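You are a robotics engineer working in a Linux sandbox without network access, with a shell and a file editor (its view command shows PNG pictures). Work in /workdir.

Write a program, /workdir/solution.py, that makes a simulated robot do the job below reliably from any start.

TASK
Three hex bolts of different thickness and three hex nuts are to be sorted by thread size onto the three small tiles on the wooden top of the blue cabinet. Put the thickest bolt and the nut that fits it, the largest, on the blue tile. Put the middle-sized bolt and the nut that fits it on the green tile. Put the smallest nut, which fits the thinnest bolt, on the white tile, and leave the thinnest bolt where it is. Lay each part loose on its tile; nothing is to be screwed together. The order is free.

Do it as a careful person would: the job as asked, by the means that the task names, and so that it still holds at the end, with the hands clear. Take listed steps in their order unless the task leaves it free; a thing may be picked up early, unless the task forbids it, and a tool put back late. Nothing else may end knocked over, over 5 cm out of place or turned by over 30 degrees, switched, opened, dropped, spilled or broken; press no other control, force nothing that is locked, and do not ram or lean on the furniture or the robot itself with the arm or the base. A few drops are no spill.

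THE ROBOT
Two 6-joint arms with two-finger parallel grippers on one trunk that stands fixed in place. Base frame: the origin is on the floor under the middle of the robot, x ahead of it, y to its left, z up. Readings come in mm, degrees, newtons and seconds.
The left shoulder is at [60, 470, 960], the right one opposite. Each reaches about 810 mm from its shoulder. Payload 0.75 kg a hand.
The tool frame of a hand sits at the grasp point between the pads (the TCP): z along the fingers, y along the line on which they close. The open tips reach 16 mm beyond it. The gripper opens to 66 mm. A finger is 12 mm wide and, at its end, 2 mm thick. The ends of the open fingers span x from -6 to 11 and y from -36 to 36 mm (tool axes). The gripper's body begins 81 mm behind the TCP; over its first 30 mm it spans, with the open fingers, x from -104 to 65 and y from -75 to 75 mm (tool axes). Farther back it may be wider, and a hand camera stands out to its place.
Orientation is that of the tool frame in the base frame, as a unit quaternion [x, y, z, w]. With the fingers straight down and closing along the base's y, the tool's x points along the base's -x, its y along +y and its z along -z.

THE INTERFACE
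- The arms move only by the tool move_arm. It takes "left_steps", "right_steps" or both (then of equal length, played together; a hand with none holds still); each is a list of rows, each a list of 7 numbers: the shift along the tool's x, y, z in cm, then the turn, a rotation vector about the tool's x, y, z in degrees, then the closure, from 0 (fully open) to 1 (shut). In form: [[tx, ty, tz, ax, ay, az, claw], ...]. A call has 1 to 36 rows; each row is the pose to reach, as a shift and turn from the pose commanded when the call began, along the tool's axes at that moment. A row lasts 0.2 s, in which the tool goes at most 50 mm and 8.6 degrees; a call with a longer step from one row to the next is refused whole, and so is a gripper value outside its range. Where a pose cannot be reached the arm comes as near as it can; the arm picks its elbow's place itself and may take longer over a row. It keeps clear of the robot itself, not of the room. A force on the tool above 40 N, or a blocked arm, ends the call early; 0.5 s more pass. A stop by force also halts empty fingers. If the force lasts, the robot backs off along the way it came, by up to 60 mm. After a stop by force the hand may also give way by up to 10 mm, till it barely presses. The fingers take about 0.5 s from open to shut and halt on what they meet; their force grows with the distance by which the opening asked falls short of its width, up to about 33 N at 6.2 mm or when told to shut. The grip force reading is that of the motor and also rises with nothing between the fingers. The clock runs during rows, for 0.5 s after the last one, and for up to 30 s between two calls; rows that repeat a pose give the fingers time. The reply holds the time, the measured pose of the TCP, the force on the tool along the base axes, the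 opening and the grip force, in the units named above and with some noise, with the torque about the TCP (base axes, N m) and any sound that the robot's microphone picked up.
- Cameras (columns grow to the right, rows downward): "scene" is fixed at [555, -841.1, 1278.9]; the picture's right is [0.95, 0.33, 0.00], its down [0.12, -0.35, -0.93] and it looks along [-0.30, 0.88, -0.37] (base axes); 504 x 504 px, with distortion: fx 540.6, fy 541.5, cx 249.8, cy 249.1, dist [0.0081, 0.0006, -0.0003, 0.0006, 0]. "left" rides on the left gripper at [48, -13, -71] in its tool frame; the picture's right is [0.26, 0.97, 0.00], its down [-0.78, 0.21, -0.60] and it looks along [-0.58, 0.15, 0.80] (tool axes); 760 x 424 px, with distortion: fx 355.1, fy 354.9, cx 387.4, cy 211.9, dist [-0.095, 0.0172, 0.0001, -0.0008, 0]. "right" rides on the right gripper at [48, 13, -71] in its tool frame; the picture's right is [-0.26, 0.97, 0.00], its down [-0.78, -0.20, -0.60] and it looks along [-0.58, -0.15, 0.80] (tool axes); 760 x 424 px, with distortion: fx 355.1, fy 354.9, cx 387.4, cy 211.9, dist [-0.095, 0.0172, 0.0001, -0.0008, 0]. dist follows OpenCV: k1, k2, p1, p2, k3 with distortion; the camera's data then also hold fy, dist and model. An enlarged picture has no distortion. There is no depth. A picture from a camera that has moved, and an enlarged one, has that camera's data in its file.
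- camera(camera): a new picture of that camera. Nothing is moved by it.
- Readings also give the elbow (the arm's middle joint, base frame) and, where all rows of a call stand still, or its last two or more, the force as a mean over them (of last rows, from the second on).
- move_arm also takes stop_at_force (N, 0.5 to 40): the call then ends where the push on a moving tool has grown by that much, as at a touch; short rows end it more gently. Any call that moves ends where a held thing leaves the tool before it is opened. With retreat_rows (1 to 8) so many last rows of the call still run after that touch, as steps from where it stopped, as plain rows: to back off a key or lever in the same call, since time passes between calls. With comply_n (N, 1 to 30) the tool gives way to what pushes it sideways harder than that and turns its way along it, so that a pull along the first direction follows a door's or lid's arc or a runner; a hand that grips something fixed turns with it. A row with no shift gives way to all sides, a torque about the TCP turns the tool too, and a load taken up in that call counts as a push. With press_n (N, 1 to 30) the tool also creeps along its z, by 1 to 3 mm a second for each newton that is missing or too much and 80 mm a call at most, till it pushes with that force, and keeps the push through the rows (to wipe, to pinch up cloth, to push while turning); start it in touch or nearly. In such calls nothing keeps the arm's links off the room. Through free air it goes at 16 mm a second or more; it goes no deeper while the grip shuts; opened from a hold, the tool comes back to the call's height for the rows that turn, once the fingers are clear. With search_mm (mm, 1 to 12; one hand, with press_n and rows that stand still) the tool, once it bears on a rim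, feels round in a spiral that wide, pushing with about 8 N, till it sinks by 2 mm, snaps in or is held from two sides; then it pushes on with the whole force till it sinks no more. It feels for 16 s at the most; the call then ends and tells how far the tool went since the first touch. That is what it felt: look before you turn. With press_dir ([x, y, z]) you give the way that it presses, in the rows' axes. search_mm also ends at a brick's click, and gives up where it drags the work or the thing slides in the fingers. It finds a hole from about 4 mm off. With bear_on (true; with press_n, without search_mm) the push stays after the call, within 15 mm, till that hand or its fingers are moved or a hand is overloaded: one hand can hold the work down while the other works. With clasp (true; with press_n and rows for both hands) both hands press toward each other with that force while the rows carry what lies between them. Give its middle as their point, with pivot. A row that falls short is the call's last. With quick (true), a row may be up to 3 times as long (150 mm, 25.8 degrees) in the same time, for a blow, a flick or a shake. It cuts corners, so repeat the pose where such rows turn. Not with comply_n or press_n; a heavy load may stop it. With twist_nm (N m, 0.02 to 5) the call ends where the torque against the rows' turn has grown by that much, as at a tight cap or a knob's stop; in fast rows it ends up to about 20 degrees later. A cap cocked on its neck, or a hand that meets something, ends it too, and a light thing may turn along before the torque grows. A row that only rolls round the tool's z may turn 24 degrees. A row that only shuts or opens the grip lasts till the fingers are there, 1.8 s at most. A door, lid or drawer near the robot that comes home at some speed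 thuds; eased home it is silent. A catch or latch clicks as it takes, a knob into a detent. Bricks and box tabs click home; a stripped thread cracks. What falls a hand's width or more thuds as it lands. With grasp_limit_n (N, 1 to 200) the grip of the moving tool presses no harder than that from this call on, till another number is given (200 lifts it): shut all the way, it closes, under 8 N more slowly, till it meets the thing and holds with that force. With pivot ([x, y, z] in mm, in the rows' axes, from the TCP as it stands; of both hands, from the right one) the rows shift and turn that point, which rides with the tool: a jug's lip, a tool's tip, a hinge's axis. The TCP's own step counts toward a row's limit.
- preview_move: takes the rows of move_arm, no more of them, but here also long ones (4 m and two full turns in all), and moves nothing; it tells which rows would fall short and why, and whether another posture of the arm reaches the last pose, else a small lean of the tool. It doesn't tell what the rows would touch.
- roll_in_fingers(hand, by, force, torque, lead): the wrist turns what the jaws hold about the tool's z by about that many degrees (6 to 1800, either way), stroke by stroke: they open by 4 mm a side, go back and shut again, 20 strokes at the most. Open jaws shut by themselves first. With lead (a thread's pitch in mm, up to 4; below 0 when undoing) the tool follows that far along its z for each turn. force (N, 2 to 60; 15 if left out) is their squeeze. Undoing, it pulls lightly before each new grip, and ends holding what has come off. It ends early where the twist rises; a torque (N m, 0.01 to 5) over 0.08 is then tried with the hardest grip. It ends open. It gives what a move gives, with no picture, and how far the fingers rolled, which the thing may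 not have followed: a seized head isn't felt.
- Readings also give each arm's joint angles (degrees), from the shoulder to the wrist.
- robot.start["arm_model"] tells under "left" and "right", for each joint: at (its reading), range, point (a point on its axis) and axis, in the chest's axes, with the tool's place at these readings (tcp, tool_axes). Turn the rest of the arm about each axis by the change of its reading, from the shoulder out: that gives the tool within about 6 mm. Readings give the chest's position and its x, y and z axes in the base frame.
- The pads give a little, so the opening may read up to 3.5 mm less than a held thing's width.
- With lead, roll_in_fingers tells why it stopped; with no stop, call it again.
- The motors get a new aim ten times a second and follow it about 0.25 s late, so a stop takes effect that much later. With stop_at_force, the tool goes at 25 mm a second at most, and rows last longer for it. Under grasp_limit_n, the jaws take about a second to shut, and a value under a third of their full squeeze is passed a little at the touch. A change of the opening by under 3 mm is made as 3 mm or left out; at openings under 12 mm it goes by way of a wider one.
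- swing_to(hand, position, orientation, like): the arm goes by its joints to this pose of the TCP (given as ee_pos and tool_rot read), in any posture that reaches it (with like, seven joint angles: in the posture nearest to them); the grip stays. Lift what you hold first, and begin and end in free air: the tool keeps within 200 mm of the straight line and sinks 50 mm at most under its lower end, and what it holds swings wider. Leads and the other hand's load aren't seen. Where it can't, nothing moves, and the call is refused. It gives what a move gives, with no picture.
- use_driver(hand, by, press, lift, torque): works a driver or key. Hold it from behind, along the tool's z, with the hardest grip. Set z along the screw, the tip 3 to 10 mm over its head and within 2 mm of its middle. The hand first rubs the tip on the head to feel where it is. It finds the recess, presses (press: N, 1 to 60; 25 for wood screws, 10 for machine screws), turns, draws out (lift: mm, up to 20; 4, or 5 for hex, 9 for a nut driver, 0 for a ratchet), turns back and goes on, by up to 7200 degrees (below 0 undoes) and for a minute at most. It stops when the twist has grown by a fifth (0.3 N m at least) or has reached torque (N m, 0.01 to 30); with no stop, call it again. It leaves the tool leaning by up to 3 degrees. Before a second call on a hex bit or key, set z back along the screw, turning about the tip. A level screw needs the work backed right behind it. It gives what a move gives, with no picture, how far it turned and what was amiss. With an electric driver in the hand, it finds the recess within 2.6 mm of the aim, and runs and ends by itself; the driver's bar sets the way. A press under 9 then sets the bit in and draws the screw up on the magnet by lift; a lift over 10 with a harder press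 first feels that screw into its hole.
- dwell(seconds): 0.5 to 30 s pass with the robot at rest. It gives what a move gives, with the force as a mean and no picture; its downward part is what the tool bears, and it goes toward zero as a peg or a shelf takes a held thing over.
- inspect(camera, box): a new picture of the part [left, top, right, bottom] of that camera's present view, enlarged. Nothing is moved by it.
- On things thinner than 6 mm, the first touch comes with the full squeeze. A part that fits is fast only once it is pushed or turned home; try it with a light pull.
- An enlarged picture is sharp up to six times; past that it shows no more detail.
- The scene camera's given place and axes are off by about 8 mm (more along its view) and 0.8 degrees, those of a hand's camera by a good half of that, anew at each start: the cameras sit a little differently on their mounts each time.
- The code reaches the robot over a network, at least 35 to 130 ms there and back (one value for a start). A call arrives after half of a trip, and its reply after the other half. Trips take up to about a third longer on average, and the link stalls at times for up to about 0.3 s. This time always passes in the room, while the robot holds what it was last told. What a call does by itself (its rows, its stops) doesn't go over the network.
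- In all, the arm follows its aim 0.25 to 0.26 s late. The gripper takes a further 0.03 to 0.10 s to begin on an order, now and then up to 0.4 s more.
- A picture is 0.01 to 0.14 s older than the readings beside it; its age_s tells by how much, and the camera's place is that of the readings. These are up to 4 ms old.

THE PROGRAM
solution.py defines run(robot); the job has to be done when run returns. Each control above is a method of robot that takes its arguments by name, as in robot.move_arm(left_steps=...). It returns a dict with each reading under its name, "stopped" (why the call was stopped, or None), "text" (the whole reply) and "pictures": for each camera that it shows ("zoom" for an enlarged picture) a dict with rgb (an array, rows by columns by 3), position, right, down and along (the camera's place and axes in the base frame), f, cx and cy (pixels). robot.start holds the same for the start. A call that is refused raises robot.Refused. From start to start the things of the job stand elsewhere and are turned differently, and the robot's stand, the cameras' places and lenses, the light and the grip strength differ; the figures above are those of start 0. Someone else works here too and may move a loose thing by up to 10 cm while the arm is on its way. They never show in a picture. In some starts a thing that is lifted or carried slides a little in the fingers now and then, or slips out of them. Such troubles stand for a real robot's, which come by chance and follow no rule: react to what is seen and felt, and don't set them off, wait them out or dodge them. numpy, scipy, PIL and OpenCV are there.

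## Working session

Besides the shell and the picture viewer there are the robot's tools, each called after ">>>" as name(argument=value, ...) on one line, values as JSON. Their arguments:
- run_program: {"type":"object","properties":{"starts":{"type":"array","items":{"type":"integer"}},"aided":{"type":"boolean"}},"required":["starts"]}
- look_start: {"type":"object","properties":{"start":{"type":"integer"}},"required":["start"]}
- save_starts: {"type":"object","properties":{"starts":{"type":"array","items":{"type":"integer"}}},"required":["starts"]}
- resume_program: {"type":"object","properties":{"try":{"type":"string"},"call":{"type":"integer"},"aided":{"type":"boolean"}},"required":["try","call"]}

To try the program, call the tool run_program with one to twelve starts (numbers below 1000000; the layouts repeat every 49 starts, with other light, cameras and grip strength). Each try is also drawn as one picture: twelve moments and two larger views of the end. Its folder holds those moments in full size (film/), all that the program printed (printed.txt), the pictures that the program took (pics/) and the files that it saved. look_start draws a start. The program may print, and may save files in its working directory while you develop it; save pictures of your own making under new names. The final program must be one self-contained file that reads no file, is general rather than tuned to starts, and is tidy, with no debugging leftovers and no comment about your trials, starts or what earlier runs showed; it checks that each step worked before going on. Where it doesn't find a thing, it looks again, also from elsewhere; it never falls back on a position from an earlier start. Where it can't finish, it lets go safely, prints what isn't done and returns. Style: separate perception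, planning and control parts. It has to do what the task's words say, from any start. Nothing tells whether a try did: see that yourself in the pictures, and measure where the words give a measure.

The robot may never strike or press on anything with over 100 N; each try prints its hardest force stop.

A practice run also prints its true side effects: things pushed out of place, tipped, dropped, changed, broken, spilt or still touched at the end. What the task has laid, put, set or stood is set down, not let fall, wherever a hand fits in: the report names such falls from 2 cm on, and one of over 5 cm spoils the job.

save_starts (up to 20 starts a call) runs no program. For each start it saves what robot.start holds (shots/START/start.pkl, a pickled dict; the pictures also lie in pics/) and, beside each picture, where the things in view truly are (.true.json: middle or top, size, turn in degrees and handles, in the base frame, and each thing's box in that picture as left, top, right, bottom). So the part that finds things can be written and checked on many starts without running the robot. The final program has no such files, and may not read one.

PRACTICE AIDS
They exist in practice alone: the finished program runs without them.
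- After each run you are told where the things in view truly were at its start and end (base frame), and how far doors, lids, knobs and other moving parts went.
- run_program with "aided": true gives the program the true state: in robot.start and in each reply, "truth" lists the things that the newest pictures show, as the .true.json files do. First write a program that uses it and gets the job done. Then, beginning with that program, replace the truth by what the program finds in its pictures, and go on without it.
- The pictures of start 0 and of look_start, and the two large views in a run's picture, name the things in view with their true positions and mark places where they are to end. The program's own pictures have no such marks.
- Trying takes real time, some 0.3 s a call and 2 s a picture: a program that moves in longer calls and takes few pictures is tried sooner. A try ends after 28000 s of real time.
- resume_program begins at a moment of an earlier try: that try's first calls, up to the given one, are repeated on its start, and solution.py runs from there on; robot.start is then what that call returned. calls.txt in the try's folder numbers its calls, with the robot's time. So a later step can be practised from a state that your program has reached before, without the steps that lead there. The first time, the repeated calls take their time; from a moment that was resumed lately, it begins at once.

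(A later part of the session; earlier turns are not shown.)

```bash
cd /workdir; sed -n 1,175p runs/007_start7/trace.txt | cut -c1-330; cat runs/007_start7/printed.txt; ls runs/007_start7
```

```text
  1    1.6       mv r [ 396.1 -470.6 1046.2] err [0.5 0.6 4.0] F [ 2.6 -1.0 -7.6] w 66.0
  2    4.0       mv r [ 241.7 -574.9 1095.0] err [1.3 0.1 1.6] F [ 9.7 -4.3  5.3] w 66.0
  4    6.3       mv l [ 236.9  345.2 1195.2] err [-2.6  1.7  4.8] F [ -6.8   4.9 -13.4] w 66.0
  5    9.1       mv l [ 241.7  575.1 1095.0] err [-1.2 -1.7  2.7] F [-7.1 -4.1 -7.2] w 66.0
 10    9.9 full 0 level 903 {'blue': array([486.0, 386.0]), 'white': array([467.0, 213.0]), 'green': array([381.0, -14.0])}
 11    9.9   zoom 1 [282.0  16.0 907.0] [[('n8', 0.98), ('b8*', 0.64)]]
 12    9.9   zoom 2 [301.0 123.0 907.0] [[('b8', 0.75), ('b6', 0.49)]]
 13    9.9   zoom 3 [319.0 327.0 907.0] [[('b10', 0.77), ('b8', 0.45)], [('n10', 0.8), ('n8', 0.31)]]
 14    9.9   zoom 4 [328.0 186.0 907.0] [[('n6', 0.79), ('b6*', 0.45)]]
 15    9.9   zoom 5 [381.0 685.0 907.0] []
 16    9.9   zoom 6 [252.0 683.0 907.0] []
 17    9.9   zoom 7 [ 23.0 660.0 907.0] []
 18    9.9   zoom 8 [814.0 571.0 907.0] []
 19    9.9   zoom 9 [851.0 386.0 907.0] [[('b8', 0.43), ('b10', 0.36)]]
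 20    9.9   zoom 10 [ 576.0 -385.0  907.0] []
 21    9.9   zoom 11 [723.0 545.0 907.0] []
 22    9.9   zoom 12 [ 581.0 -350.0  907.0] []
 23    9.9   zoom 13 [765.0 588.0 907.0] []
 24    9.9   zoom 14 [198.0 731.0 907.0] []
 25    9.9   zoom 15 [450.0 224.0 915.0] [[('b6', 0.65), ('b8', 0.4)]]
 25    9.9 CHART b6:0.65[453 210 911] b8:0.75[301 124 903] b10:0.77[285 353 903] n6:0.79[328 185 903] n8:0.98[282  16 903] n10:0.80[318 325 903] missing []
 25    9.9 PLAN b10 left | pick [285.0 353.0 903.0] facing -84 lean 0 roll 0 open 30 cost 0.5 | drop [488.0 375.0 911.0] facing -73 lean 0 roll 0 open 24 cost 0.4 blue total 0.9
 26   35.6       mv l [280.5 392.8 997.6] err [ 0.2 -0.8  2.3] F [-0.7 -0.1  6.0] w 66.0
 27   35.6 fingers 0.45 [6.4 5.0 7.5]
 28   35.6 sight 16 b10 -> b10 0.65 d [-18.2 -13.6  -4.6] yaw 3 tilt [-1.8  2.5]
 29   38.5       mv l [282.9 362.9 942.6] err [0.4 1.8 2.1] F [0.2 1.4 6.5] w 42.0
 30   38.5 sight 17 b10 -> b10 0.71 d [-2.7  2.6 -0.2] yaw -1 tilt [0.4 1.6]
 31   40.7       mv l [284.5 353.0 918.6] err [-0.3  0.4  0.5] F [-0.0  0.8  7.1] w 30.0
 32   40.7 sight 18 b10 -> b10 0.79 d [-0.1  0.8  0.3] yaw 0 tilt [0.7 0.9]
 33   42.4       mv l [284.5 353.0 907.6] err [ 0.8 -0.1 -0.1] F [-0.6 -1.4  7.5] w 30.0
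 34   43.6       mv l [284.5 353.0 905.6] err [-0.1 -0.9 -0.3] F [ 9.0 -4.3  1.6] w 30.0
 35   44.8       mv l [284.5 353.0 903.6] err [ 0.2  0.8 -1.2] F [-0.3 -1.1  7.3] w 30.0
 36   46.0       mv l [284.7 353.8 902.4] err [-0.2  0.1 -0.3] F [-0.8 -0.6  7.3] w 30.0
 36   46.0 touch [ 0.0  0.9 -0.5] origin [23.1  0.2  5.3] tilt [2.0 0.3]
 37   46.0 sight 19 b10 -> b10 0.81 d [ 0.4 -0.1  0.2] yaw 0 tilt [0.3 0.5]
 38   47.9    TRUTH size ten hex bolt [271.0, 346.0, 896.0] -> [264.0, 346.0, 896.0] 94.0
 38   47.9 grip 0 w 7.6 tip [284.2 353.9 901.9] F [-2.9  0.8  6.2]
 39   49.5 STOPPED stopped in row 3 (left hand): the held thing left the tool; the commanded pose is now the measured one | t: 49.5 / left_ee_pos: [263.1, 345.7, 935.2] / left_tool_rot: [0.66, 0.751, -0.012, 0.01] / left_ft_force: [-2.7, 2.6, -1.7] / left_torque: [-0.25, -0.24, 0.02] / left_width: 0.0 / left_finger_force: 22.2 /
 39   49.5 PRINT M10 bolt: the left arm stopped: stopped in row 3 (left hand): the held thing left the tool; the commanded pose is now the measured one; looking again.
 40   51.1 grip 14.0 w 14.0 tip [285.1 353.3 924.2] F [-1.4 -0.2 -1.0]
 41   52.6       mv l [285.1 353.3 949.2] err [ 1.5 -1.8  1.8] F [ 2.9 -1.2 -9.5] w 14.0
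 42   58.2       mv l [ 263.9  574.6 1100.0] err [0.4 1.8 2.3] F [-7.2 -5.3 -7.2] w 14.0
 44   59.0 full 20 level 903 {'blue': array([486.0, 386.0]), 'white': array([467.0, 213.0]), 'green': array([381.0, -14.0])}
 45   59.0   zoom 21 [282.0  16.0 907.0] [[('n8', 0.98), ('b8*', 0.64)]]
 46   59.0   zoom 22 [301.0 123.0 907.0] [[('b8', 0.76), ('b6', 0.51)]]
 47   59.0   zoom 23 [319.0 327.0 907.0] [[('b10', 0.75), ('b8', 0.51)], [('n10', 0.81), ('b10*', 0.32)]]
 48   59.0   zoom 24 [301.0 706.0 907.0] []
 49   59.0   zoom 25 [328.0 186.0 907.0] [[('n6', 0.8), ('b6*', 0.44)]]
 50   59.0   zoom 26 [381.0 685.0 907.0] []
 51   59.0   zoom 27 [ 22.0 659.0 907.0] []
 52   59.0   zoom 28 [814.0 570.0 907.0] []
 53   59.0   zoom 29 [851.0 386.0 907.0] [[('b8', 0.44), ('b10', 0.36)]]
 54   59.0   zoom 30 [ 577.0 -385.0  907.0] []
 55   59.0   zoom 31 [240.0 721.0 907.0] []
 56   59.0   zoom 32 [765.0 588.0 907.0] []
 57   59.0   zoom 33 [450.0 224.0 915.0] [[('b6', 0.65), ('b8', 0.44)]]
 57   59.0 CHART b6:0.65[453 210 911] b8:0.76[301 124 903] b10:0.75[279 353 903] n6:0.80[328 185 903] n8:0.98[282  16 903] n10:0.81[318 325 903] missing []
 57   59.0 PLAN n10 left | pick [318.0 325.0 903.0] facing -10 lean 0 roll 0 open 36 cost 0.1 | drop [481.0 407.0 911.0] facing -9 lean 0 roll 0 open 30 cost 0.0 blue total 0.1
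 58   83.0       mv l [278.9 332.4 997.6] err [-0.6 -0.3 -0.7] F [-0.3  1.2  6.2] w 65.6
 59   83.0 fingers 0.99 [10.6 -0.4 -2.5]
 60   83.0 sight 34 n10 -> n10 0.85 d [ 8.4  1.7 -8.7] yaw 2 tilt [ 0.3 -0.8]
 61   85.5       mv l [308.3 326.6 942.6] err [-0.2  0.4 -0.9] F [-0.6 -1.0  6.5] w 47.6
 62   85.5 sight 35 n10 -> n10 0.71 d [ 1.0 -0.7 -0.0] yaw 1 tilt [-0.3 -1.0]
 63   87.5       mv l [318.3 325.2 918.6] err [ 0.3 -0.0  0.2] F [-0.0 -0.8  7.1] w 35.6
 64   87.5 sight 36 n10 -> n10 0.65 d [ 0.2 -0.5  0.0] yaw -0 tilt [-0.1 -0.0]
 65   89.1       mv l [318.3 325.2 907.6] err [-0.2  0.9 -0.1] F [0.5 0.3 7.1] w 35.6
 66   90.3       mv l [318.3 325.2 905.6] err [ 0.0  0.2 -0.0] F [0.9 0.8 7.0] w 35.6
 67   91.5       mv l [318.3 325.2 903.6] err [ 0.3 -0.0 -0.8] F [-0.3  1.1  6.3] w 35.6
 68   92.7       mv l [318.3 325.2 901.6] err [ 0.1 -0.1  0.2] F [ 1.1 -0.5 10.1] w 35.6
 69   93.8       mv l [318.3 325.2 899.6] err [ 0.3 -0.2  2.1] F [-1.8 -0.4 16.0] w 35.6
 70   95.0       mv l [318.6 325.1 901.7] err [-0.0 -0.0 -0.0] F [-3.4  2.4 14.1] w 35.6
 70   95.0 touch [ 0.3 -0.2 -1.0] origin [12.7  2.5 13.6] tilt [1.5 0.2]
 71   95.0 sight 37 n10 -> n10 0.81 d [ 0.5  0.6 -0.2] yaw 0 tilt [-0.1 -0.2]
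 72   96.9 grip 0 w 17.4 tip [317.8 323.8 902.0] F [-3.3  0.8  9.5]
 73   98.7    TRUTH size ten hex nut [305.0, 318.0, 892.0] -> [305.0, 319.0, 931.0] -100.0
 73   98.7       mv l [317.8 323.8 940.6] err [-0.0  0.7 -0.2] F [ 1.2 -1.9 -9.8] w 17.4
 74  101.9    TRUTH size ten hex nut [305.0, 319.0, 931.0] -> [464.0, 402.0, 923.0] -101.0
 74  101.9       mv l [481.5 407.1 937.6] err [-2.9  0.6 -4.8] F [-14.8   1.7  -2.4] w 17.4
 75  101.9 tile 38 blue (array([2.9, 0.7, 0.0]), 2)
 76  103.4    TRUTH size ten hex nut [464.0, 402.0, 923.0] -> [471.0, 401.0, 910.0] -101.0
 76  103.4       mv l [483.6 407.7 920.6] err [ 1.6 -0.9 -0.3] F [ 1.2 -1.0  6.3] w 17.4
 77  104.6       mv l [483.6 407.7 918.6] err [ 1.5 -0.8 -0.6] F [14.1 -2.6 -0.0] w 17.4
 78  105.7       mv l [483.6 407.7 916.6] err [ 2.2 -0.2  0.3] F [15.2 -2.5 -0.1] w 17.4
 79  106.9       mv l [483.6 407.7 914.6] err [ 1.2 -0.1  1.5] F [-6.4  2.1  0.3] w 17.4
 80  108.1    TRUTH size ten hex nut [470.0, 401.0, 906.0] -> [472.0, 401.0, 902.0] -101.0
 80  108.1       mv l [483.6 407.7 912.6] err [ 2.2 -0.4 -1.2] F [-1.5  0.6  5.2] w 17.4
 81  109.3       mv l [485.9 407.3 911.4] err [ 0.6  0.1 -0.1] F [-6.9  1.2  1.8] w 17.4
 81  109.3 touch [ 2.9 -0.3  0.7] origin [12.3  2.2 13.8] tilt [1.4 0.2]
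 82  110.9 grip 30.0 w 30.4 tip [487.0 407.2 911.1] F [-2.7  0.3  3.1]
 83  112.4       mv l [487.0 407.2 936.1] err [ 0.9  0.5 -2.5] F [ 2.0  0.3 -9.0] w 30.4
 84  116.0       mv l [ 253.9  577.3 1108.8] err [1.4 1.4 1.4] F [10.2  4.8  6.2] w 30.4
 86  116.8 full 39 level 903 {'blue': array([486.0, 386.0]), 'white': array([467.0, 213.0]), 'green': array([382.0, -14.0])}
 87  116.8   zoom 40 [485.0 409.0 915.0] [[('n10', 0.77), ('b6', 0.33)]]
 88  116.8   zoom 41 [282.0  16.0 907.0] [[('n8', 0.98), ('b8*', 0.64)]]
 89  116.8   zoom 42 [301.0 123.0 907.0] [[('b8', 0.75), ('b6', 0.5)]]
 90  116.8   zoom 43 [279.0 355.0 907.0] [[('b10', 0.8), ('b8', 0.5)]]
 91  116.8   zoom 44 [328.0 186.0 907.0] [[('n6', 0.8), ('b6*', 0.44)]]
 92  116.8   zoom 45 [301.0 706.0 907.0] []
 93  116.8   zoom 46 [ 22.0 659.0 907.0] []
 94  116.8   zoom 47 [381.0 685.0 907.0] []
 95  116.8   zoom 48 [851.0 386.0 907.0] []
 96  116.8   zoom 49 [814.0 571.0 907.0] []
 97  116.8   zoom 50 [ 571.0 -297.0  907.0] []
 98  116.8   zoom 51 [ 577.0 -385.0  907.0] []
 99  116.8   zoom 52 [765.0 588.0 907.0] []
100  116.8   zoom 53 [ 581.0 -352.0  907.0] []
101  116.8   zoom 54 [450.0 224.0 915.0] [[('b6', 0.66), ('b8', 0.45)]]
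101  116.8 CHART b6:0.66[453 210 911] b8:0.75[301 124 903] b10:0.80[279 353 903] n6:0.80[328 185 903] n8:0.98[282  16 903] n10:0.77[484 406 911] missing []
101  116.8 PLAN b8 left | pick [301.0 124.0 903.0] facing -24 lean 10 roll 0 open 28 cost 0.4 | drop [378.0   8.0 911.0] facing -72 lean 10 roll 0 open 22 cost 0.4 green total 0.9
102  141.7       mv l [250.9 146.2 990.1] err [-1.8 -0.9 -1.0] F [0.3 0.7 4.7] w 66.0
103  141.7 fingers 0.99 [10.5 -0.4 -2.3]
104  141.7 sight 55 b8 -> b8 0.62 d [-0.2  0.3 -3.6] yaw 0 tilt [0.6 0.6]
105  144.5       mv l [286.6 130.5 941.2] err [-1.0 -1.4 -1.0] F [-7.1 11.1 -0.8] w 40.0
106  144.5 sight 56 b8 -> b8 0.74 d [ 1.1 -1.6  1.2] yaw 1 tilt [-0.2  0.2]
107  146.6       mv l [302.0 123.7 919.5] err [ 0.6 -0.4  0.1] F [-7.7 10.9  0.7] w 28.0
108  146.6 sight 57 b8 -> b8 0.72 d [-0.3 -0.3  1.0] yaw 0 tilt [0.0 0.0]
109  148.3       mv l [302.0 123.7 908.5] err [1.4 0.6 1.3] F [ 1.6 -1.3  6.5] w 28.0
110  149.5       mv l [302.0 123.7 906.5] err [-0.5 -0.5  1.0] F [ 1.3 -1.3  6.5] w 28.0
111  150.7       mv l [302.0 123.7 904.5] err [0.9 0.0 0.7] F [ 0.2 -1.2  6.1] w 28.0
112  151.9       mv l [302.0 123.7 902.5] err [ 1.3 -0.4  1.8] F [ 0.5 -0.6 10.1] w 28.0
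113  153.1       mv l [302.0 123.7 900.5] err [ 1.2 -0.6  3.8] F [ 1.6 -2.8 15.0] w 28.4
114  154.2       mv l [303.2 123.1 904.3] err [0.0 0.0 0.0] F [-1.4  0.9 10.5] w 28.4
114  154.2 touch [ 1.2 -0.6  0.8] origin [10.5  2.2 15.0] tilt [1.7 0.0]
115  154.2 sight 58 b8 -> b8 0.72 d [ 0.3 -0.1  0.2] yaw -0 tilt [-0.0 -0.2]
116  156.1 grip 0 w 6.8 tip [304.2 123.0 904.2] F [-0.0 -0.2  9.0]
117  157.9    TRUTH size eight hex bolt [291.0, 115.0, 895.0] -> [292.0, 115.0, 931.0] 156.0
117  157.9       mv l [304.2 123.0 940.6] err [ 0.3 -0.5 -0.2] F [ 1.6 -0.7 -9.4] w 6.8
118  160.9    TRUTH size eight hex bolt [292.0, 115.0, 931.0] -> [367.0, 2.0, 923.0] 107.0
118  160.9       mv l [378.7   7.2 938.5] err [-0.9  0.5 -4.9] F [-13.7  18.4  -3.8] w 6.8
119  160.9 tile 59 green (array([ 1.1, -5.9,  0.0]), 2)
120  162.4    TRUTH size eight hex bolt [367.0, 2.0, 923.0] -> [370.0, -2.0, 910.0] 107.0
120  162.4       mv l [379.1   1.2 921.5] err [ 1.7  2.1 -1.2] F [-10.4  16.0  -0.8] w 6.8
121  163.6    TRUTH size eight hex bolt [370.0, -2.0, 910.0] -> [370.0, -3.0, 907.0] 107.0
121  163.6       mv l [379.1   1.2 919.5] err [ 2.1  0.6 -1.8] F [ 6.9 -9.3  1.7] w 6.8
122  164.8       mv l [379.1   1.2 917.5] err [2.0 0.6 0.2] F [ 2.5 -2.5 -0.4] w 6.8
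123  165.9       mv l [379.1   1.2 915.5] err [ 1.8 -0.1  1.1] F [ 1.1 -0.3  5.2] w 6.8
124  167.1       mv l [380.9   1.1 916.6] err [ 0.1 -0.2 -1.5] F [-8.4 12.3 -0.4] w 6.8
124  167.1 touch [ 1.9 -0.3  3.6] origin [10.2  2.6 14.8] tilt [1.7 0.0]
125  168.7    TRUTH size eight hex bolt [370.0, -4.0, 905.0] -> [376.0, -3.0, 902.0] 104.0
125  168.7 grip 22 w 21.6 tip [380.9   0.8 914.2] F [-12.4  18.3  -2.4]
126  170.3       mv l [380.9   0.8 939.2] err [ 0.2 -0.1  1.4] F [ 0.7 -1.1 -8.3] w 21.6
127  176.1       mv l [ 251.9  577.7 1109.8] err [-1.4 -1.1  1.6] F [-6.8 -4.3 -8.3] w 21.6
129  176.8 full 60 level 903 {'blue': array([486.0, 386.0]), 'white': array([467.0, 213.0]), 'green': array([381.0, -14.0])}
130  176.8   zoom 61 [485.0 409.0 915.0] [[('n10', 0.77), ('b6', 0.33)]]
131  176.8   zoom 62 [385.0   4.0 915.0] [[('b8', 0.6), ('b6', 0.43)]]
132  176.8   zoom 63 [282.0  16.0 907.0] [[('n8', 0.98), ('b8*', 0.63)]]
133  176.8   zoom 64 [279.0 355.0 907.0] [[('b10', 0.8), ('b8', 0.5)]]
134  176.8   zoom 65 [328.0 186.0 907.0] [[('n6', 0.8), ('b6*', 0.44)]]
135  176.8   zoom 66 [297.0 706.0 907.0] [[('b8', 0.47), ('b10', 0.44)]]
136  176.8   zoom 67 [381.0 685.0 907.0] []
137  176.8   zoom 68 [ 22.0 659.0 907.0] []
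138  176.8   zoom 69 [851.0 386.0 907.0] [[('b8', 0.44), ('b10', 0.35)]]
139  176.8   zoom 70 [814.0 570.0 907.0] []
140  176.8   zoom 71 [ 577.0 -385.0  907.0] []
141  176.8   zoom 72 [239.0 721.0 907.0] []
142  176.8   zoom 73 [765.0 588.0 907.0] []
143  176.8   zoom 74 [450.0 224.0 915.0] [[('b6', 0.65), ('b8', 0.46)]]
143  176.8 CHART b6:0.65[453 210 911] b8:0.60[384   7 911] b10:0.80[279 353 903] n6:0.80[328 185 903] n8:0.98[282  16 903] n10:0.77[484 406 911] missing []
143  176.8 PLAN n8 right | pick [282.0  16.0 903.0] facing 50 lean 10 roll 0 open 33 cost 0.3 | drop [388.0 -57.0 911.0] facing 37 lean 10 roll 0 open 27 cost 0.2 green total 0.7
144  201.7       mv r [246.7 -26.2 990.1] err [-2.5 -1.6  0.1] F [0.9 1.2 6.3] w 66.0
145  201.7 fingers 0.82 [ 5.3 -1.2 -2.2]
146  201.7 sight 75 n8 -> n8 0.82 d [  6.9 -13.3  -1.2] yaw -5 tilt [-1.2  2.2]
147  204.2       mv r [270.8   4.7 941.2] err [-2.6 -0.6 -0.7] F [ -6.5 -14.3  -0.7] w 45.0
148  204.2 sight 76 n8 -> n8 0.76 d [-1.1  2.5 -0.3] yaw 2 tilt [-0.3  0.2]
149  206.2       mv r [282.6  16.6 919.5] err [-0.3 -0.4 -1.6] F [ -7.0 -15.6  -0.7] w 33.0
150  206.2 sight 77 n8 -> n8 0.84 d [-1.1  0.9  0.0] yaw 0 tilt [0.1 0.0]
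151  207.8       mv r [282.6  16.6 908.5] err [ 0.2 -1.1 -1.6] F [1.4 1.8 6.1] w 33.0
152  209.0       mv r [282.6  16.6 906.5] err [ 0.5 -0.7 -1.9] F [1.2 1.3 5.8] w 33.0
153  210.2       mv r [282.6  16.6 904.5] err [-0.3 -0.5 -1.9] F [ 5.3 11.1  2.7] w 33.0
154  211.4       mv r [282.6  16.6 902.5] err [0.5 0.4 0.1] F [ -5.9 -13.4  -0.3] w 33.0
155  212.6       mv r [282.6  16.6 900.5] err [0.9 1.0 2.0] F [ 2.3  7.2 14.3] w 33.2
156  213.8       mv r [283.5  17.5 902.5] err [0.0 0.0 0.0] F [ 0.6  3.2 11.0] w 33.2
156  213.8 touch [ 0.9  1.0 -1.0] origin [ 8.4  7.7 15.9] tilt [0.9 0.6]
157  213.8 sight 78 n8 -> n8 0.89 d [ 0.3 -0.3  0.0] yaw -0 tilt [0.0 0.2]
158  215.6 grip 0 w 13.6 tip [284.9  17.1 902.3] F [ 1.8  4.5 10.4]
M10 bolt: the left arm stopped: stopped in row 3 (left hand): the held thing left the tool; the commanded pose is now the measured one; looking again.
M10 bolt: the left arm stopped: stopped in row 1 (left hand): the force on the tool passed its limit at 43 N (the readings are from after the stop); the commanded pose is now the measured one; looking again.
calls.txt
film
film.png
pics
printed.txt
rec.pkl
solution.py
trace.txt
```

```bash
cd /workdir/dev; cat show.py; cat common.py | head -40; ls
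```

```text
from t1 import *
import glob
def view_of(d):
    K=d['lens']; v=View(dict(rgb=cv2.imdecode(d['png'],1),f=K[0,0],fy=K[1,1],cx=K[0,2],cy=K[1,2]),d['pose'])
    v.free=np.unpackbits(d['free'])[:v.free.size].reshape(v.free.shape)>0; return v
def part_of(p): return Part(MODELS[p[0]],p[1],p[2])
def recs(run): return pickle.load(open(f'/workdir/runs/{run}/rec.pkl','rb'))
def pic(r,label='',parts=None,tiles=None,v=None):
    v=v or view_of(r['view']); free=v.free; v.free=free|True
    im=draw(v,[part_of(p) for p in r.get('res',[])] if parts is None else parts); v.free=free
    cv2.drawContours(im,cv2.findContours((~free).astype(np.uint8),cv2.RETR_LIST,cv2.CHAIN_APPROX_NONE)[0],-1,(255,120,0),1)
    for k,p in (r.get('tiles',{}) if tiles is None else tiles).items(): cv2.polylines(im,[np.clip(v.project(Tile(k,p).corners),-1e4,1e4).round().astype(np.int32)],True,(255,0,255),1)
    cv2.putText(im,label,(5,20),0,.7,(255,255,255),2); return im
if __name__=='__main__':
    cols,sc=int(sys.argv[1]),float(sys.argv[2]); ims=[]
    for a in sys.argv[3:]:
        if 'start' in a: R=recs(a); run=a
        elif a.isdigit(): ims.append(pic(R[int(a)],run[9:]+':'+a))
        else: ims+=[pic(r,run[9:]+':'+str(i)) for i,r in enumerate(R) if r['kind']==a]
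    mont(ims,'v/m.png',cols,sc)
import pickle, json, numpy as np, glob
def load(s):
    st=pickle.load(open(f'/workdir/shots/{s}/start.pkl','rb'))
    th={}
    for c in ['scene','left','right']:
        for t in json.load(open(f'/workdir/shots/{s}/pics/000_{c}.true.json'))['things']:
            th[(t['name'],tuple(t['centre']))]=t
    return st,list(th.values())
build.sh
col.py
cols.pkl
common.py
core.py
dev.sh
ed.py
fing.py
geo.py
k2.py
kin.py
lag.py
mont.py
rec.py
rec_only.py
show.py
src
t1.py
t10.py
t2.py
t3.py
t4.py
t5.py
t6.py
t7.py
t8.py
t9.py
v
wrap.py
```

```bash
cd /workdir; sed -n '215,$p' runs/007_start7/trace.txt | grep -v "zoom.*\[\]$" | cut -c1-330
```

```text
191  265.4       mv l [315.4 223.2 997.6] err [0.8 0.1 0.6] F [ 0.2 -0.7  6.0] w 66.0
192  265.4 fingers 0.65 [11.0 -0.4 -2.5]
193  265.4 sight 97 n6 -> n6 0.86 d [-5.9  3.6  4.2] yaw 3 tilt [ 0.8 -0.7]
194  267.7       mv l [324.4 194.5 942.6] err [ 1.8  1.3 -0.3] F [ 1.3 -0.3  6.3] w 42.0
195  267.7 sight 98 n6 -> n6 0.83 d [ 0.7 -0.5 -2.2] yaw 0 tilt [-2.0  0.4]
196  269.6       mv l [328.0 185.2 918.6] err [1.5 0.2 1.3] F [ 1.5 -0.3  6.1] w 30.0
197  269.6 sight 99 n6 -> n6 0.80 d [-0.5  0.4  0.8] yaw -0 tilt [0.8 0.2]
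198  271.3       mv l [328.0 185.2 907.6] err [1.5 0.4 1.4] F [ 0.4 -1.7  6.6] w 30.0
199  272.5       mv l [328.0 185.2 905.6] err [ 0.2 -0.4  0.6] F [ 1.5 -0.6  6.4] w 30.0
200  273.6       mv l [328.0 185.2 903.6] err [1.0 0.6 0.0] F [ 0.2 -1.4  6.7] w 30.0
201  274.8       mv l [328.0 185.2 901.6] err [0.6 0.4 0.1] F [ 1.2 -0.9  8.4] w 29.8
202  276.0       mv l [328.0 185.2 899.6] err [0.6 0.3 2.1] F [-2.0  4.4  9.4] w 29.8
203  277.2       mv l [328.0 185.2 897.6] err [0.7 0.3 4.0] F [-0.5  3.6 14.7] w 29.8
204  278.4       mv l [328.7 185.5 901.7] err [-0.1  0.0  0.1] F [-3.5  6.3  6.1] w 29.8
204  278.4 touch [ 0.6  0.3 -0.9] origin [14.3  4.6 12.8] tilt [1.6 0.2]
205  278.4 sight 100 n6 -> n6 0.82 d [ 0.4  0.5 -0.2] yaw 0 tilt [0.6 0.1]
206  280.4    TRUTH size six hex nut [316.0, 178.0, 891.0] -> [313.0, 177.0, 891.0] -102.0
206  280.4 grip 0 w 10.0 tip [326.2 183.5 901.9] F [-0.8  1.1  9.5]
207  282.2    TRUTH size six hex nut [313.0, 177.0, 891.0] -> [315.0, 177.0, 928.0] -101.0
207  282.2       mv l [326.2 183.5 940.6] err [ 1.4  0.2 -1.1] F [ 0.8 -1.2 -9.6] w 10.0
208  285.2    TRUTH size six hex nut [315.0, 177.0, 928.0] -> [481.0, 219.0, 922.0] -63.0
208  285.2       mv l [497.4 225.0 937.6] err [-1.1  2.1 -4.4] F [-11.0   6.1   0.2] w 10.0
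209  285.2 tile 101 white (array([25.1, 10.1,  0.0]), 4)
210  286.9    TRUTH size six hex nut [481.0, 219.0, 922.0] -> [506.0, 231.0, 927.0] -63.0
210  286.9       mv l [521.6 237.2 940.6] err [ 0.1  1.6 -1.9] F [-18.9   9.1  -3.8] w 10.0
211  286.9 tile 102 white (array([-15.7,  -9.0,   0.0]), 0)
212  288.4    TRUTH size six hex nut [506.0, 231.0, 927.0] -> [490.0, 219.0, 931.0] -63.0
212  288.4       mv l [505.9 228.2 940.6] err [ 0.2 -1.5  1.9] F [ 21.7 -11.5   1.5] w 10.0
213  288.4 tile 103 white (array([-6.1, -1.2,  0.0]), 0)
214  290.1    TRUTH size six hex nut [490.0, 219.0, 931.0] -> [484.0, 218.0, 911.0] -63.0
214  290.1       mv l [499.8 227.0 920.6] err [-0.3 -1.1  1.8] F [ 8.4 -4.2  4.0] w 10.0
215  291.3    TRUTH size six hex nut [484.0, 218.0, 911.0] -> [485.0, 218.0, 908.0] -63.0
215  291.3       mv l [499.8 227.0 918.6] err [ 0.4 -1.1  1.0] F [ 0.8 -1.3  5.8] w 10.0
216  292.5       mv l [499.8 227.0 916.6] err [ 0.9 -0.8  1.2] F [ 1.5 -1.8  5.8] w 10.0
217  293.7       mv l [499.8 227.0 914.6] err [ 0.7 -0.4  0.8] F [ 1.8 -1.6  6.0] w 10.0
218  294.9       mv l [499.8 227.0 912.6] err [ 0.4 -0.1  0.6] F [ 1.9 -1.4  6.2] w 10.0
219  296.0       mv l [499.8 227.0 910.6] err [ 0.4 -0.3  0.9] F [-0.8 -0.2  5.3] w 10.0
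220  297.2       mv l [499.8 227.0 908.6] err [ 0.8 -0.3  1.8] F [ 1.9 -1.5  6.4] w 10.0
221  298.4       mv l [499.8 227.0 906.6] err [ 1.2 -0.4  3.3] F [ 6.0 -3.2 12.2] w 10.0
222  299.6       mv l [501.1 226.7 909.9] err [-0.1 -0.1  0.1] F [-9.9  5.6  3.7] w 10.0
222  299.6 touch [ 1.1 -0.5 -0.6] origin [13.0  4.1 13.1] tilt [ 1.6 -0.1]
223  301.2    TRUTH size six hex nut [485.0, 219.0, 899.0] -> [484.0, 216.0, 899.0] -63.0
223  301.2 grip 23.6 w 23.8 tip [501.8 228.2 909.8] F [-8.3  5.4  3.4]
224  302.7       mv l [501.8 228.2 934.8] err [ 0.8 -0.6  0.4] F [ 1.2 -1.2 -8.5] w 24.0
225  307.1       mv l [ 254.7  579.2 1108.1] err [-0.7 -0.8  1.2] F [10.2  4.9  6.4] w 24.0
227  307.9 full 104 level 903 {'blue': array([486.0, 386.0]), 'white': array([464.0, 210.0]), 'green': array([380.0, -12.0])}
228  307.9   zoom 105 [485.0 409.0 915.0] [[('n10', 0.77), ('b6', 0.33)]]
229  307.9   zoom 106 [384.0   5.0 915.0] [[('b8', 0.67), ('b6', 0.42)]]
230  307.9   zoom 107 [279.0 355.0 907.0] [[('b10', 0.8), ('b8', 0.49)]]
234  307.9   zoom 111 [388.0 -55.0 915.0] [[('n8', 0.76), ('b10', 0.36)]]
237  307.9   zoom 114 [495.0 222.0 915.0] [[('b6', 0.6), ('b8', 0.42)], [('n6', 0.55), ('n8*', 0.27)]]
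237  307.9 CHART b6:0.60[452 208 911] b8:0.67[384   7 911] b10:0.80[279 353 903] n6:0.55[495 222 911] n8:0.76[388 -56 911] n10:0.77[484 406 911] missing []
237  307.9 PLAN b10 left | pick [279.0 353.0 903.0] facing -85 lean 0 roll 0 open 30 cost 1.4 | drop [495.0 343.0 911.0] facing 13 lean 0 roll 0 open 24 cost 1.6 blue total 3.0
238  329.2       mv l [275.5 392.5 997.6] err [-0.0 -0.7  5.4] F [-0.2  1.4  6.4] w 65.8
239  329.2 fingers 0.61 [10.8 -0.4 -2.4]
240  329.2 sight 115 b10 -> b10 0.74 d [-1.5 -3.8 -1.7] yaw 2 tilt [0.4 1.5]
241  332.0       mv l [277.6 362.5 942.6] err [0.4 2.3 0.3] F [0.3 1.1 7.0] w 41.8
242  332.0 sight 116 b10 -> b10 0.75 d [-1.2  0.9 -0.4] yaw 1 tilt [-0.1  0.8]
243  334.2       mv l [278.7 352.6 918.6] err [ 0.9 -0.0  1.4] F [0.7 1.3 7.2] w 29.8
244  334.2 sight 117 b10 -> b10 0.79 d [-0.2  0.4  0.5] yaw 0 tilt [-0.0  0.3]
245  335.9       mv l [278.7 352.6 907.6] err [ 0.6 -0.1 -0.1] F [-0.1  0.0  7.8] w 29.8
246  337.1       mv l [278.7 352.6 905.6] err [ 0.1  0.1 -0.6] F [-0.1 -0.6  7.5] w 29.8
247  338.3       mv l [278.7 352.6 903.6] err [ 0.1  0.2 -0.3] F [ 1.5  1.2 10.6] w 29.6
248  339.5       mv l [278.7 352.6 901.6] err [0.5 0.3 1.6] F [-2.2  0.7 18.7] w 30.4
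249  340.7       mv l [279.2 352.9 903.2] err [0.1 0.0 0.0] F [-4.2  1.4 16.2] w 30.4
249  340.7 touch [0.6 0.3 0.6] origin [15.1  1.4 15.1] tilt [ 2.7 -0.2]
250  340.7 sight 118 b10 -> b10 0.77 d [-0.0  0.1 -0.0] yaw 0 tilt [0.2 0.1]
251  341.9    TRUTH size ten hex bolt [265.0, 346.0, 896.0] -> [262.0, 346.0, 896.0] 95.0
251  341.9 STOPPED stopped in row 1 (left hand): the force on the tool passed its limit at 43 N (the readings are from after the stop); the commanded pose is now the measured one | t: 341.9 / left_ee_pos: [261.2, 341.9, 904.2] / left_tool_rot: [0.658, 0.753, -0.019, 0.012] / left_ft_force: [-2.5, 2.5, -3.4] / left_mean force: [-
251  341.9 PRINT M10 bolt: the left arm stopped: stopped in row 1 (left hand): the force on the tool passed its limit at 43 N (the readings are from after the stop); the commanded pose is now the measured one; looking again.
252  343.4    text stops so far: 1, the hardest at 43 N
252  343.4 grip 24.0 w 24.4 tip [276.8 352.2 903.3] F [-1.4  2.1 -1.4]
253  345.0       mv l [276.8 352.2 928.3] err [ 2.8 -1.0  3.2] F [  2.8  -1.1 -10.2] w 24.4
254  350.8       mv l [ 256.5  576.3 1110.1] err [1.1 1.0 0.4] F [-7.3 -5.0 -7.1] w 24.4
256  351.6 full 119 level 903 {'blue': array([486.0, 386.0]), 'white': array([464.0, 210.0]), 'green': array([380.0, -12.0])}
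257  351.6   zoom 120 [485.0 409.0 915.0] [[('n10', 0.77), ('b6', 0.34)]]
258  351.6   zoom 121 [385.0   5.0 915.0] [[('b8', 0.66), ('b6', 0.42)]]
259  351.6   zoom 122 [277.0 355.0 907.0] [[('b10', 0.76), ('b8', 0.48)]]
263  351.6   zoom 126 [388.0 -56.0 915.0] [[('n8', 0.76), ('b10', 0.38)]]
264  351.6   zoom 127 [851.0 386.0 907.0] [[('b8', 0.44), ('b10', 0.35)]]
266  351.6   zoom 129 [495.0 222.0 915.0] [[('b6', 0.59), ('b10', 0.4)], [('n6', 0.54), ('b10', 0.29)]]
266  351.6 CHART b6:0.59[452 208 911] b8:0.66[384   7 911] b10:0.76[276 353 903] n6:0.54[495 222 911] n8:0.76[387 -56 911] n10:0.77[484 406 911] missing []
266  351.6 PLAN b10 left | pick [276.0 353.0 903.0] facing 95 lean -10 roll 0 open 30 cost 1.7 | drop [495.0 343.0 911.0] facing 13 lean -10 roll 0 open 24 cost 1.6 blue total 3.4
267  372.5       mv l [ 278.1  328.7 1004.0] err [-0.2  0.4 -0.0] F [-1.0 -0.2  6.1] w 66.0
268  372.5 fingers 0.99 [10.5 -0.4 -2.3]
269  372.5 sight 130 b10 -> b10 0.71 d [-1.9  7.5  3.7] yaw 2 tilt [ 0.8 -1.4]
270  375.6       mv l [276.5 348.6 944.6] err [ 0.6 -1.4 -0.3] F [-1.1 -0.8  7.0] w 42.0
271  375.6 sight 131 b10 -> b10 0.82 d [ 1.6  1.0 -4.6] yaw 1 tilt [ 0.4 -1.0]
272  377.8       mv l [276.2 351.5 919.5] err [ 0.8 -0.2 -0.0] F [-1.1 -1.0  7.8] w 30.0
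273  377.8 sight 132 b10 -> b10 0.76 d [ 0.6 -0.1 -0.2] yaw 0 tilt [-0.2 -0.7]
274  379.5       mv l [276.2 351.5 908.5] err [1.0 0.1 0.2] F [0.3 2.1 7.3] w 30.0
275  380.7       mv l [276.2 351.5 906.5] err [ 1.0  0.0 -0.2] F [0.4 1.6 7.6] w 30.0
276  381.9       mv l [276.2 351.5 904.5] err [ 1.1  0.2 -0.4] F [0.4 2.2 9.6] w 30.0
277  383.1       mv l [276.2 351.5 902.5] err [1.4 0.2 1.5] F [-1.3  1.5 17.9] w 29.8
278  384.2       mv l [277.6 351.8 904.0] err [0.0 0.0 0.0] F [-2.3  3.5 12.4] w 29.8
278  384.2 touch [1.4 0.2 0.5] origin [12.2 -1.4 15.7] tilt [ 1.5 -0.7]
279  384.2 sight 133 b10 -> b10 0.86 d [0.4 0.1 0.0] yaw -0 tilt [-0.4 -0.7]
280  386.1 grip 0 w 8.6 tip [277.4 351.6 904.1] F [0.4 2.6 9.8]
281  387.9    TRUTH size ten hex bolt [264.0, 346.0, 896.0] -> [265.0, 347.0, 932.0] 96.0
281  387.9       mv l [277.4 351.6 940.6] err [0.6 0.6 0.0] F [  3.7  -0.3 -10.1] w 8.6
282  392.1    TRUTH size ten hex bolt [265.0, 347.0, 932.0] -> [474.0, 341.0, 925.0] 11.0
282  392.1       mv l [494.2 342.3 938.5] err [-2.5  1.9 -5.3] F [-9.3  1.9  1.2] w 8.6
283  392.1 tile 134 blue (array([ 3.6, -2.2,  0.0]), 2)
284  393.6    TRUTH size ten hex bolt [474.0, 341.0, 925.0] -> [481.0, 337.0, 910.0] 11.0
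284  393.6       mv l [499.4 340.5 921.5] err [-0.9  0.8 -3.5] F [-16.2   4.8  -0.3] w 8.6
285  394.8       mv l [499.4 340.5 919.5] err [ 0.4  0.2 -1.5] F [15.9 -3.6 -0.7] w 8.6
286  396.0       mv l [499.4 340.5 917.5] err [0.7 0.1 0.4] F [19.1 -4.5 -0.1] w 8.6
287  397.2    TRUTH size ten hex bolt [482.0, 337.0, 910.0] -> [482.0, 337.0, 907.0] 11.0
287  397.2       mv l [499.4 340.5 915.5] err [ 0.1  0.1 -0.1] F [ 8.3 -1.9 -2.0] w 8.6
288  398.4    TRUTH size ten hex bolt [482.0, 337.0, 907.0] -> [482.0, 337.0, 904.0] 11.0
288  398.4       mv l [499.4 340.5 913.5] err [ 0.5 -0.0 -1.2] F [-5.5  1.8  3.9] w 8.6
289  399.6       mv l [499.9 340.5 912.3] err [0.0 0.0 0.0] F [-11.0   3.4   1.9] w 8.6
289  399.6 touch [ 0.5 -0.0  0.8] origin [12.5 -0.5 15.5] tilt [ 1.2 -0.5]
290  401.6    TRUTH size ten hex bolt [482.0, 337.0, 904.0] -> [483.0, 333.0, 904.0] 10.0
290  401.6    TRUTH size ten hex nut [471.0, 401.0, 900.0] -> [472.0, 398.0, 900.0] -100.0
290  401.6 grip 24 w 23.4 tip [500.1 341.7 912.3] F [11.7 -2.2  5.8]
291  403.1       mv l [500.1 341.7 937.3] err [ 0.4 -0.6 -3.3] F [ 1.5  0.1 -8.6] w 23.6
292  407.1       mv l [ 254.1  574.6 1110.5] err [ 0.9 -0.9 -0.0] F [9.4 4.6 7.4] w 23.6
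294  407.9 full 135 level 903 {'blue': array([487.0, 382.0]), 'white': array([464.0, 210.0]), 'green': array([380.0, -12.0])}
295  407.9   zoom 136 [485.0 405.0 915.0] [[('b10', 0.68), ('b8', 0.57)], [('n10', 0.86), ('b10*', 0.34)]]
296  407.9   zoom 137 [385.0   5.0 915.0] [[('b8', 0.67), ('b6', 0.42)]]
302  407.9   zoom 143 [851.0 386.0 907.0] [[('b8', 0.44), ('b10', 0.36)]]
303  407.9   zoom 144 [388.0 -55.0 915.0] [[('n8', 0.76), ('b10', 0.36)]]
304  407.9   zoom 145 [495.0 222.0 915.0] [[('b6', 0.6), ('b8', 0.35)], [('n6', 0.55), ('b10', 0.28)]]
304  407.9 CHART b6:0.60[452 208 911] b8:0.67[384   7 911] b10:0.68[496 339 911] n6:0.55[495 222 911] n8:0.76[388 -56 911] n10:0.86[485 403 911] missing []
304  407.9 END cpu 158
```

View /workdir/runs/007_start7/film.png

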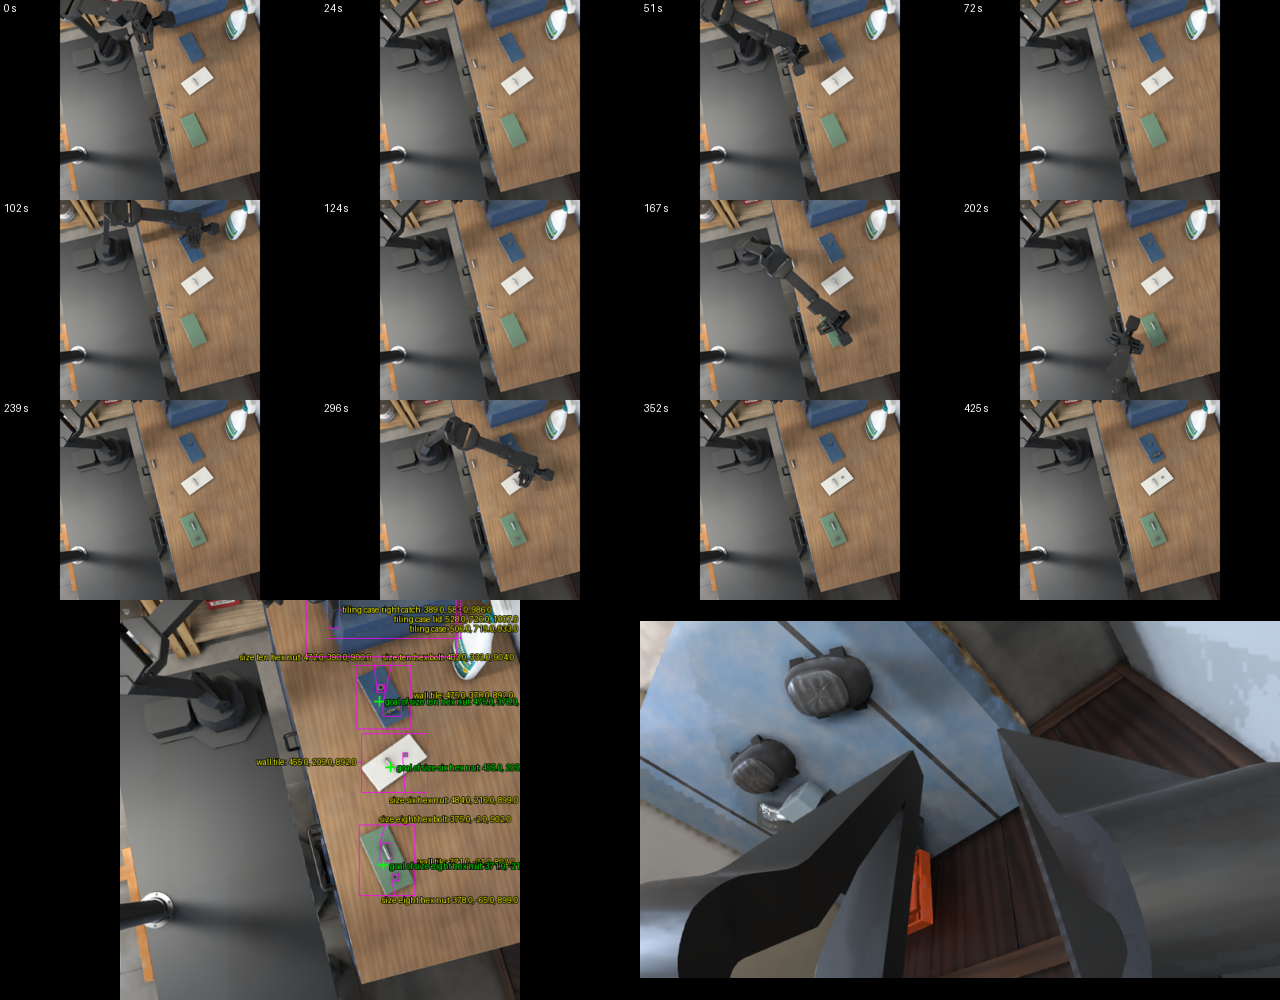

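```bash
cd /workdir; grep -h fingers runs/00[5-7]*/trace.txt | awk '{print $4}' | sort | tr '\n' ' '; echo; for r in runs/00[67]*; do echo $r; grep -h " fingers" $r/trace.txt | cut -c12- | tr '\n' ';'; echo; done; ls runs/007_start7/pics | head -60; cd dev; python3 show.py 2 0.9 007_start7 101 102 103 134
```

```text
0.45 0.61 0.63 0.63 0.64 0.65 0.66 0.72 0.74 0.74 0.74 0.75 0.75 0.76 0.78 0.78 0.79 0.79 0.81 0.82 0.83 0.84 0.84 0.89 0.91 0.92 0.95 0.95 0.95 0.96 0.96 0.97 0.97 0.98 0.98 0.98 0.98 0.98 0.98 0.98 0.98 0.98 0.98 0.98 0.99 0.99 0.99 0.99 0.99 0.99 0.99 0.99 0.99 0.99 0.99 0.99 0.99 0.99 0.99 0.99 0.99 0.99 0.99 0.99 0.99 0.99 0.99 0.99 0.99 0.99 0.99 0.99 0.99 0.99 0.99 0.99 1.00 1.00 1.00 1.00 1.00 1.00 1.00 M10 M10 M10 M10 M10 M10 M10 M6 
runs/006_start0
fingers 0.97 [ 1.2 -2.7  6.3];fingers 1.00 [ 4.0  1.4 -1.8];fingers 0.99 [ 4.0  1.5 -1.7];fingers 0.75 [3.3 0.4 0.6];fingers 0.99 [ 4.0  1.5 -1.6];
runs/006_start14
fingers 0.99 [0.9 0.7 1.0];fingers 0.99 [0.9 0.7 1.0];fingers 1.00 [0.7 0.8 3.6];fingers 0.98 [0.7 0.8 3.6];fingers 1.00 [0.8 0.8 3.5];
runs/006_start16
fingers 0.74 [-2.2 -0.3 -2.2];fingers 0.75 [-1.8 -0.9 -2.9];fingers 0.98 [-1.8 -0.8 -3.0];fingers 0.72 [-1.9 -0.9 -2.9];fingers 0.74 [-2.1 -0.4 -2.4];fingers 0.99 [ 2.3  3.2 -1.0];fingers 0.79 [-1.8 -0.9 -2.9];fingers 0.95 [-1.8 -0.8 -3.0];fingers 0.81 [-2.0 -0.8 -2.6];fingers 0.89 [ 2.4  3.2 -1.1];fingers 0.79 [-2.0 -0.8 -2.6];fingers 0.99 [ 2.4  3.2 -1.1];fingers 0.78 [-2.0 -0.8 -2.6];fingers 0.92 [ 2.3  3.2 -0.9];fingers 0.99 [-2.0 -0.8 -2.8];fingers 0.83 [-1.8 -0.9 -3.1];
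runs/006_start8
fingers 0.78 [-1.8  0.7  8.5];fingers 0.99 [-1.8  0.6  8.3];fingers 0.99 [-1.8  0.6  8.4];fingers 0.98 [ 6.2 -2.3  0.3];fingers 0.98 [-1.8  0.7  8.4];fingers 0.76 [-1.8  0.8  8.5];fingers 0.98 [-1.8  0.7  8.4];PRINT M6 nut: the fingers hold something 0.0 mm wide; looking again.;fingers 0.99 [-1.9  0.7  8.6];fingers 0.99 [-1.8  0.6  8.3];fingers 0.99 [-1.8  0.6  8.3];fingers 0.99 [-1.7  0.6  8.2];
runs/007_start1
fingers 0.63 [-5.8  2.4  9.0];fingers 1.00 [-1.5 -2.0 -0.4];fingers 0.84 [-1.6 -2.0 -0.3];fingers 0.66 [-1.6 -2.0 -0.3];fingers 0.99 [-0.1  1.5  0.8];fingers 0.98 [-0.1  1.5  0.8];fingers 0.99 [-1.5 -2.0 -0.4];
runs/007_start2
fingers 0.99 [-0.4  1.5 -0.3];fingers 0.99 [-0.4  1.5 -0.3];fingers 0.99 [ 1.0  2.9 -3.7];fingers 0.98 [ 1.0  2.9 -3.7];fingers 0.95 [ 0.9  2.9 -3.6];fingers 0.96 [-0.4  1.5 -0.3];
runs/007_start3
fingers 0.97 [ 2.6 -3.8  4.7];fingers 1.00 [ 2.7 -3.8  4.5];fingers 0.98 [ 6.6  0.8 -1.3];fingers 0.99 [ 6.6  0.8 -1.4];fingers 0.99 [ 2.5 -3.8  4.8];
runs/007_start5
fingers 0.99 [ 0.8 -0.7  1.6];fingers 0.99 [ 0.7 -0.7  1.7];fingers 1.00 [3.4 4.3 2.1];fingers 0.84 [3.4 4.3 2.1];fingers 0.99 [3.4 4.3 2.1];
runs/007_start6
fingers 0.95 [ 9.0 -4.3 -4.0];fingers 0.74 [ 8.9 -4.3 -3.7];fingers 1.00 [ 3.7  1.1 -2.0];fingers 0.99 [ 3.7  1.1 -1.9];fingers 0.98 [ 3.7  1.1 -1.9];
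runs/007_start7
fingers 0.45 [6.4 5.0 7.5];fingers 0.99 [10.6 -0.4 -2.5];fingers 0.99 [10.5 -0.4 -2.3];fingers 0.82 [ 5.3 -1.2 -2.2];fingers 0.65 [11.0 -0.4 -2.5];fingers 0.61 [10.8 -0.4 -2.4];fingers 0.99 [10.5 -0.4 -2.3];
000_left.json
000_left.png
000_right.json
000_right.png
000_scene.json
000_scene.png
008_scene.json
008_scene.png
009_zoom.json
009_zoom.png
010_zoom.json
010_zoom.png
011_zoom.json
011_zoom.png
012_zoom.json
012_zoom.png
013_zoom.json
013_zoom.png
014_zoom.json
014_zoom.png
015_zoom.json
015_zoom.png
017_zoom.json
017_zoom.png
018_zoom.json
018_zoom.png
019_zoom.json
019_zoom.png
020_zoom.json
020_zoom.png
022_zoom.json
022_zoom.png
023_zoom.json
023_zoom.png
024_zoom.json
024_zoom.png
025_zoom.json
025_zoom.png
026_zoom.json
026_zoom.png
027_zoom.json
027_zoom.png
028_zoom.json
028_zoom.png
031_left.json
031_left.png
032_zoom.json
032_zoom.png
034_zoom.json
034_zoom.png
037_zoom.json
037_zoom.png
043_zoom.json
043_zoom.png
052_scene.json
052_scene.png
053_zoom.json
053_zoom.png
054_zoom.json
054_zoom.png
```

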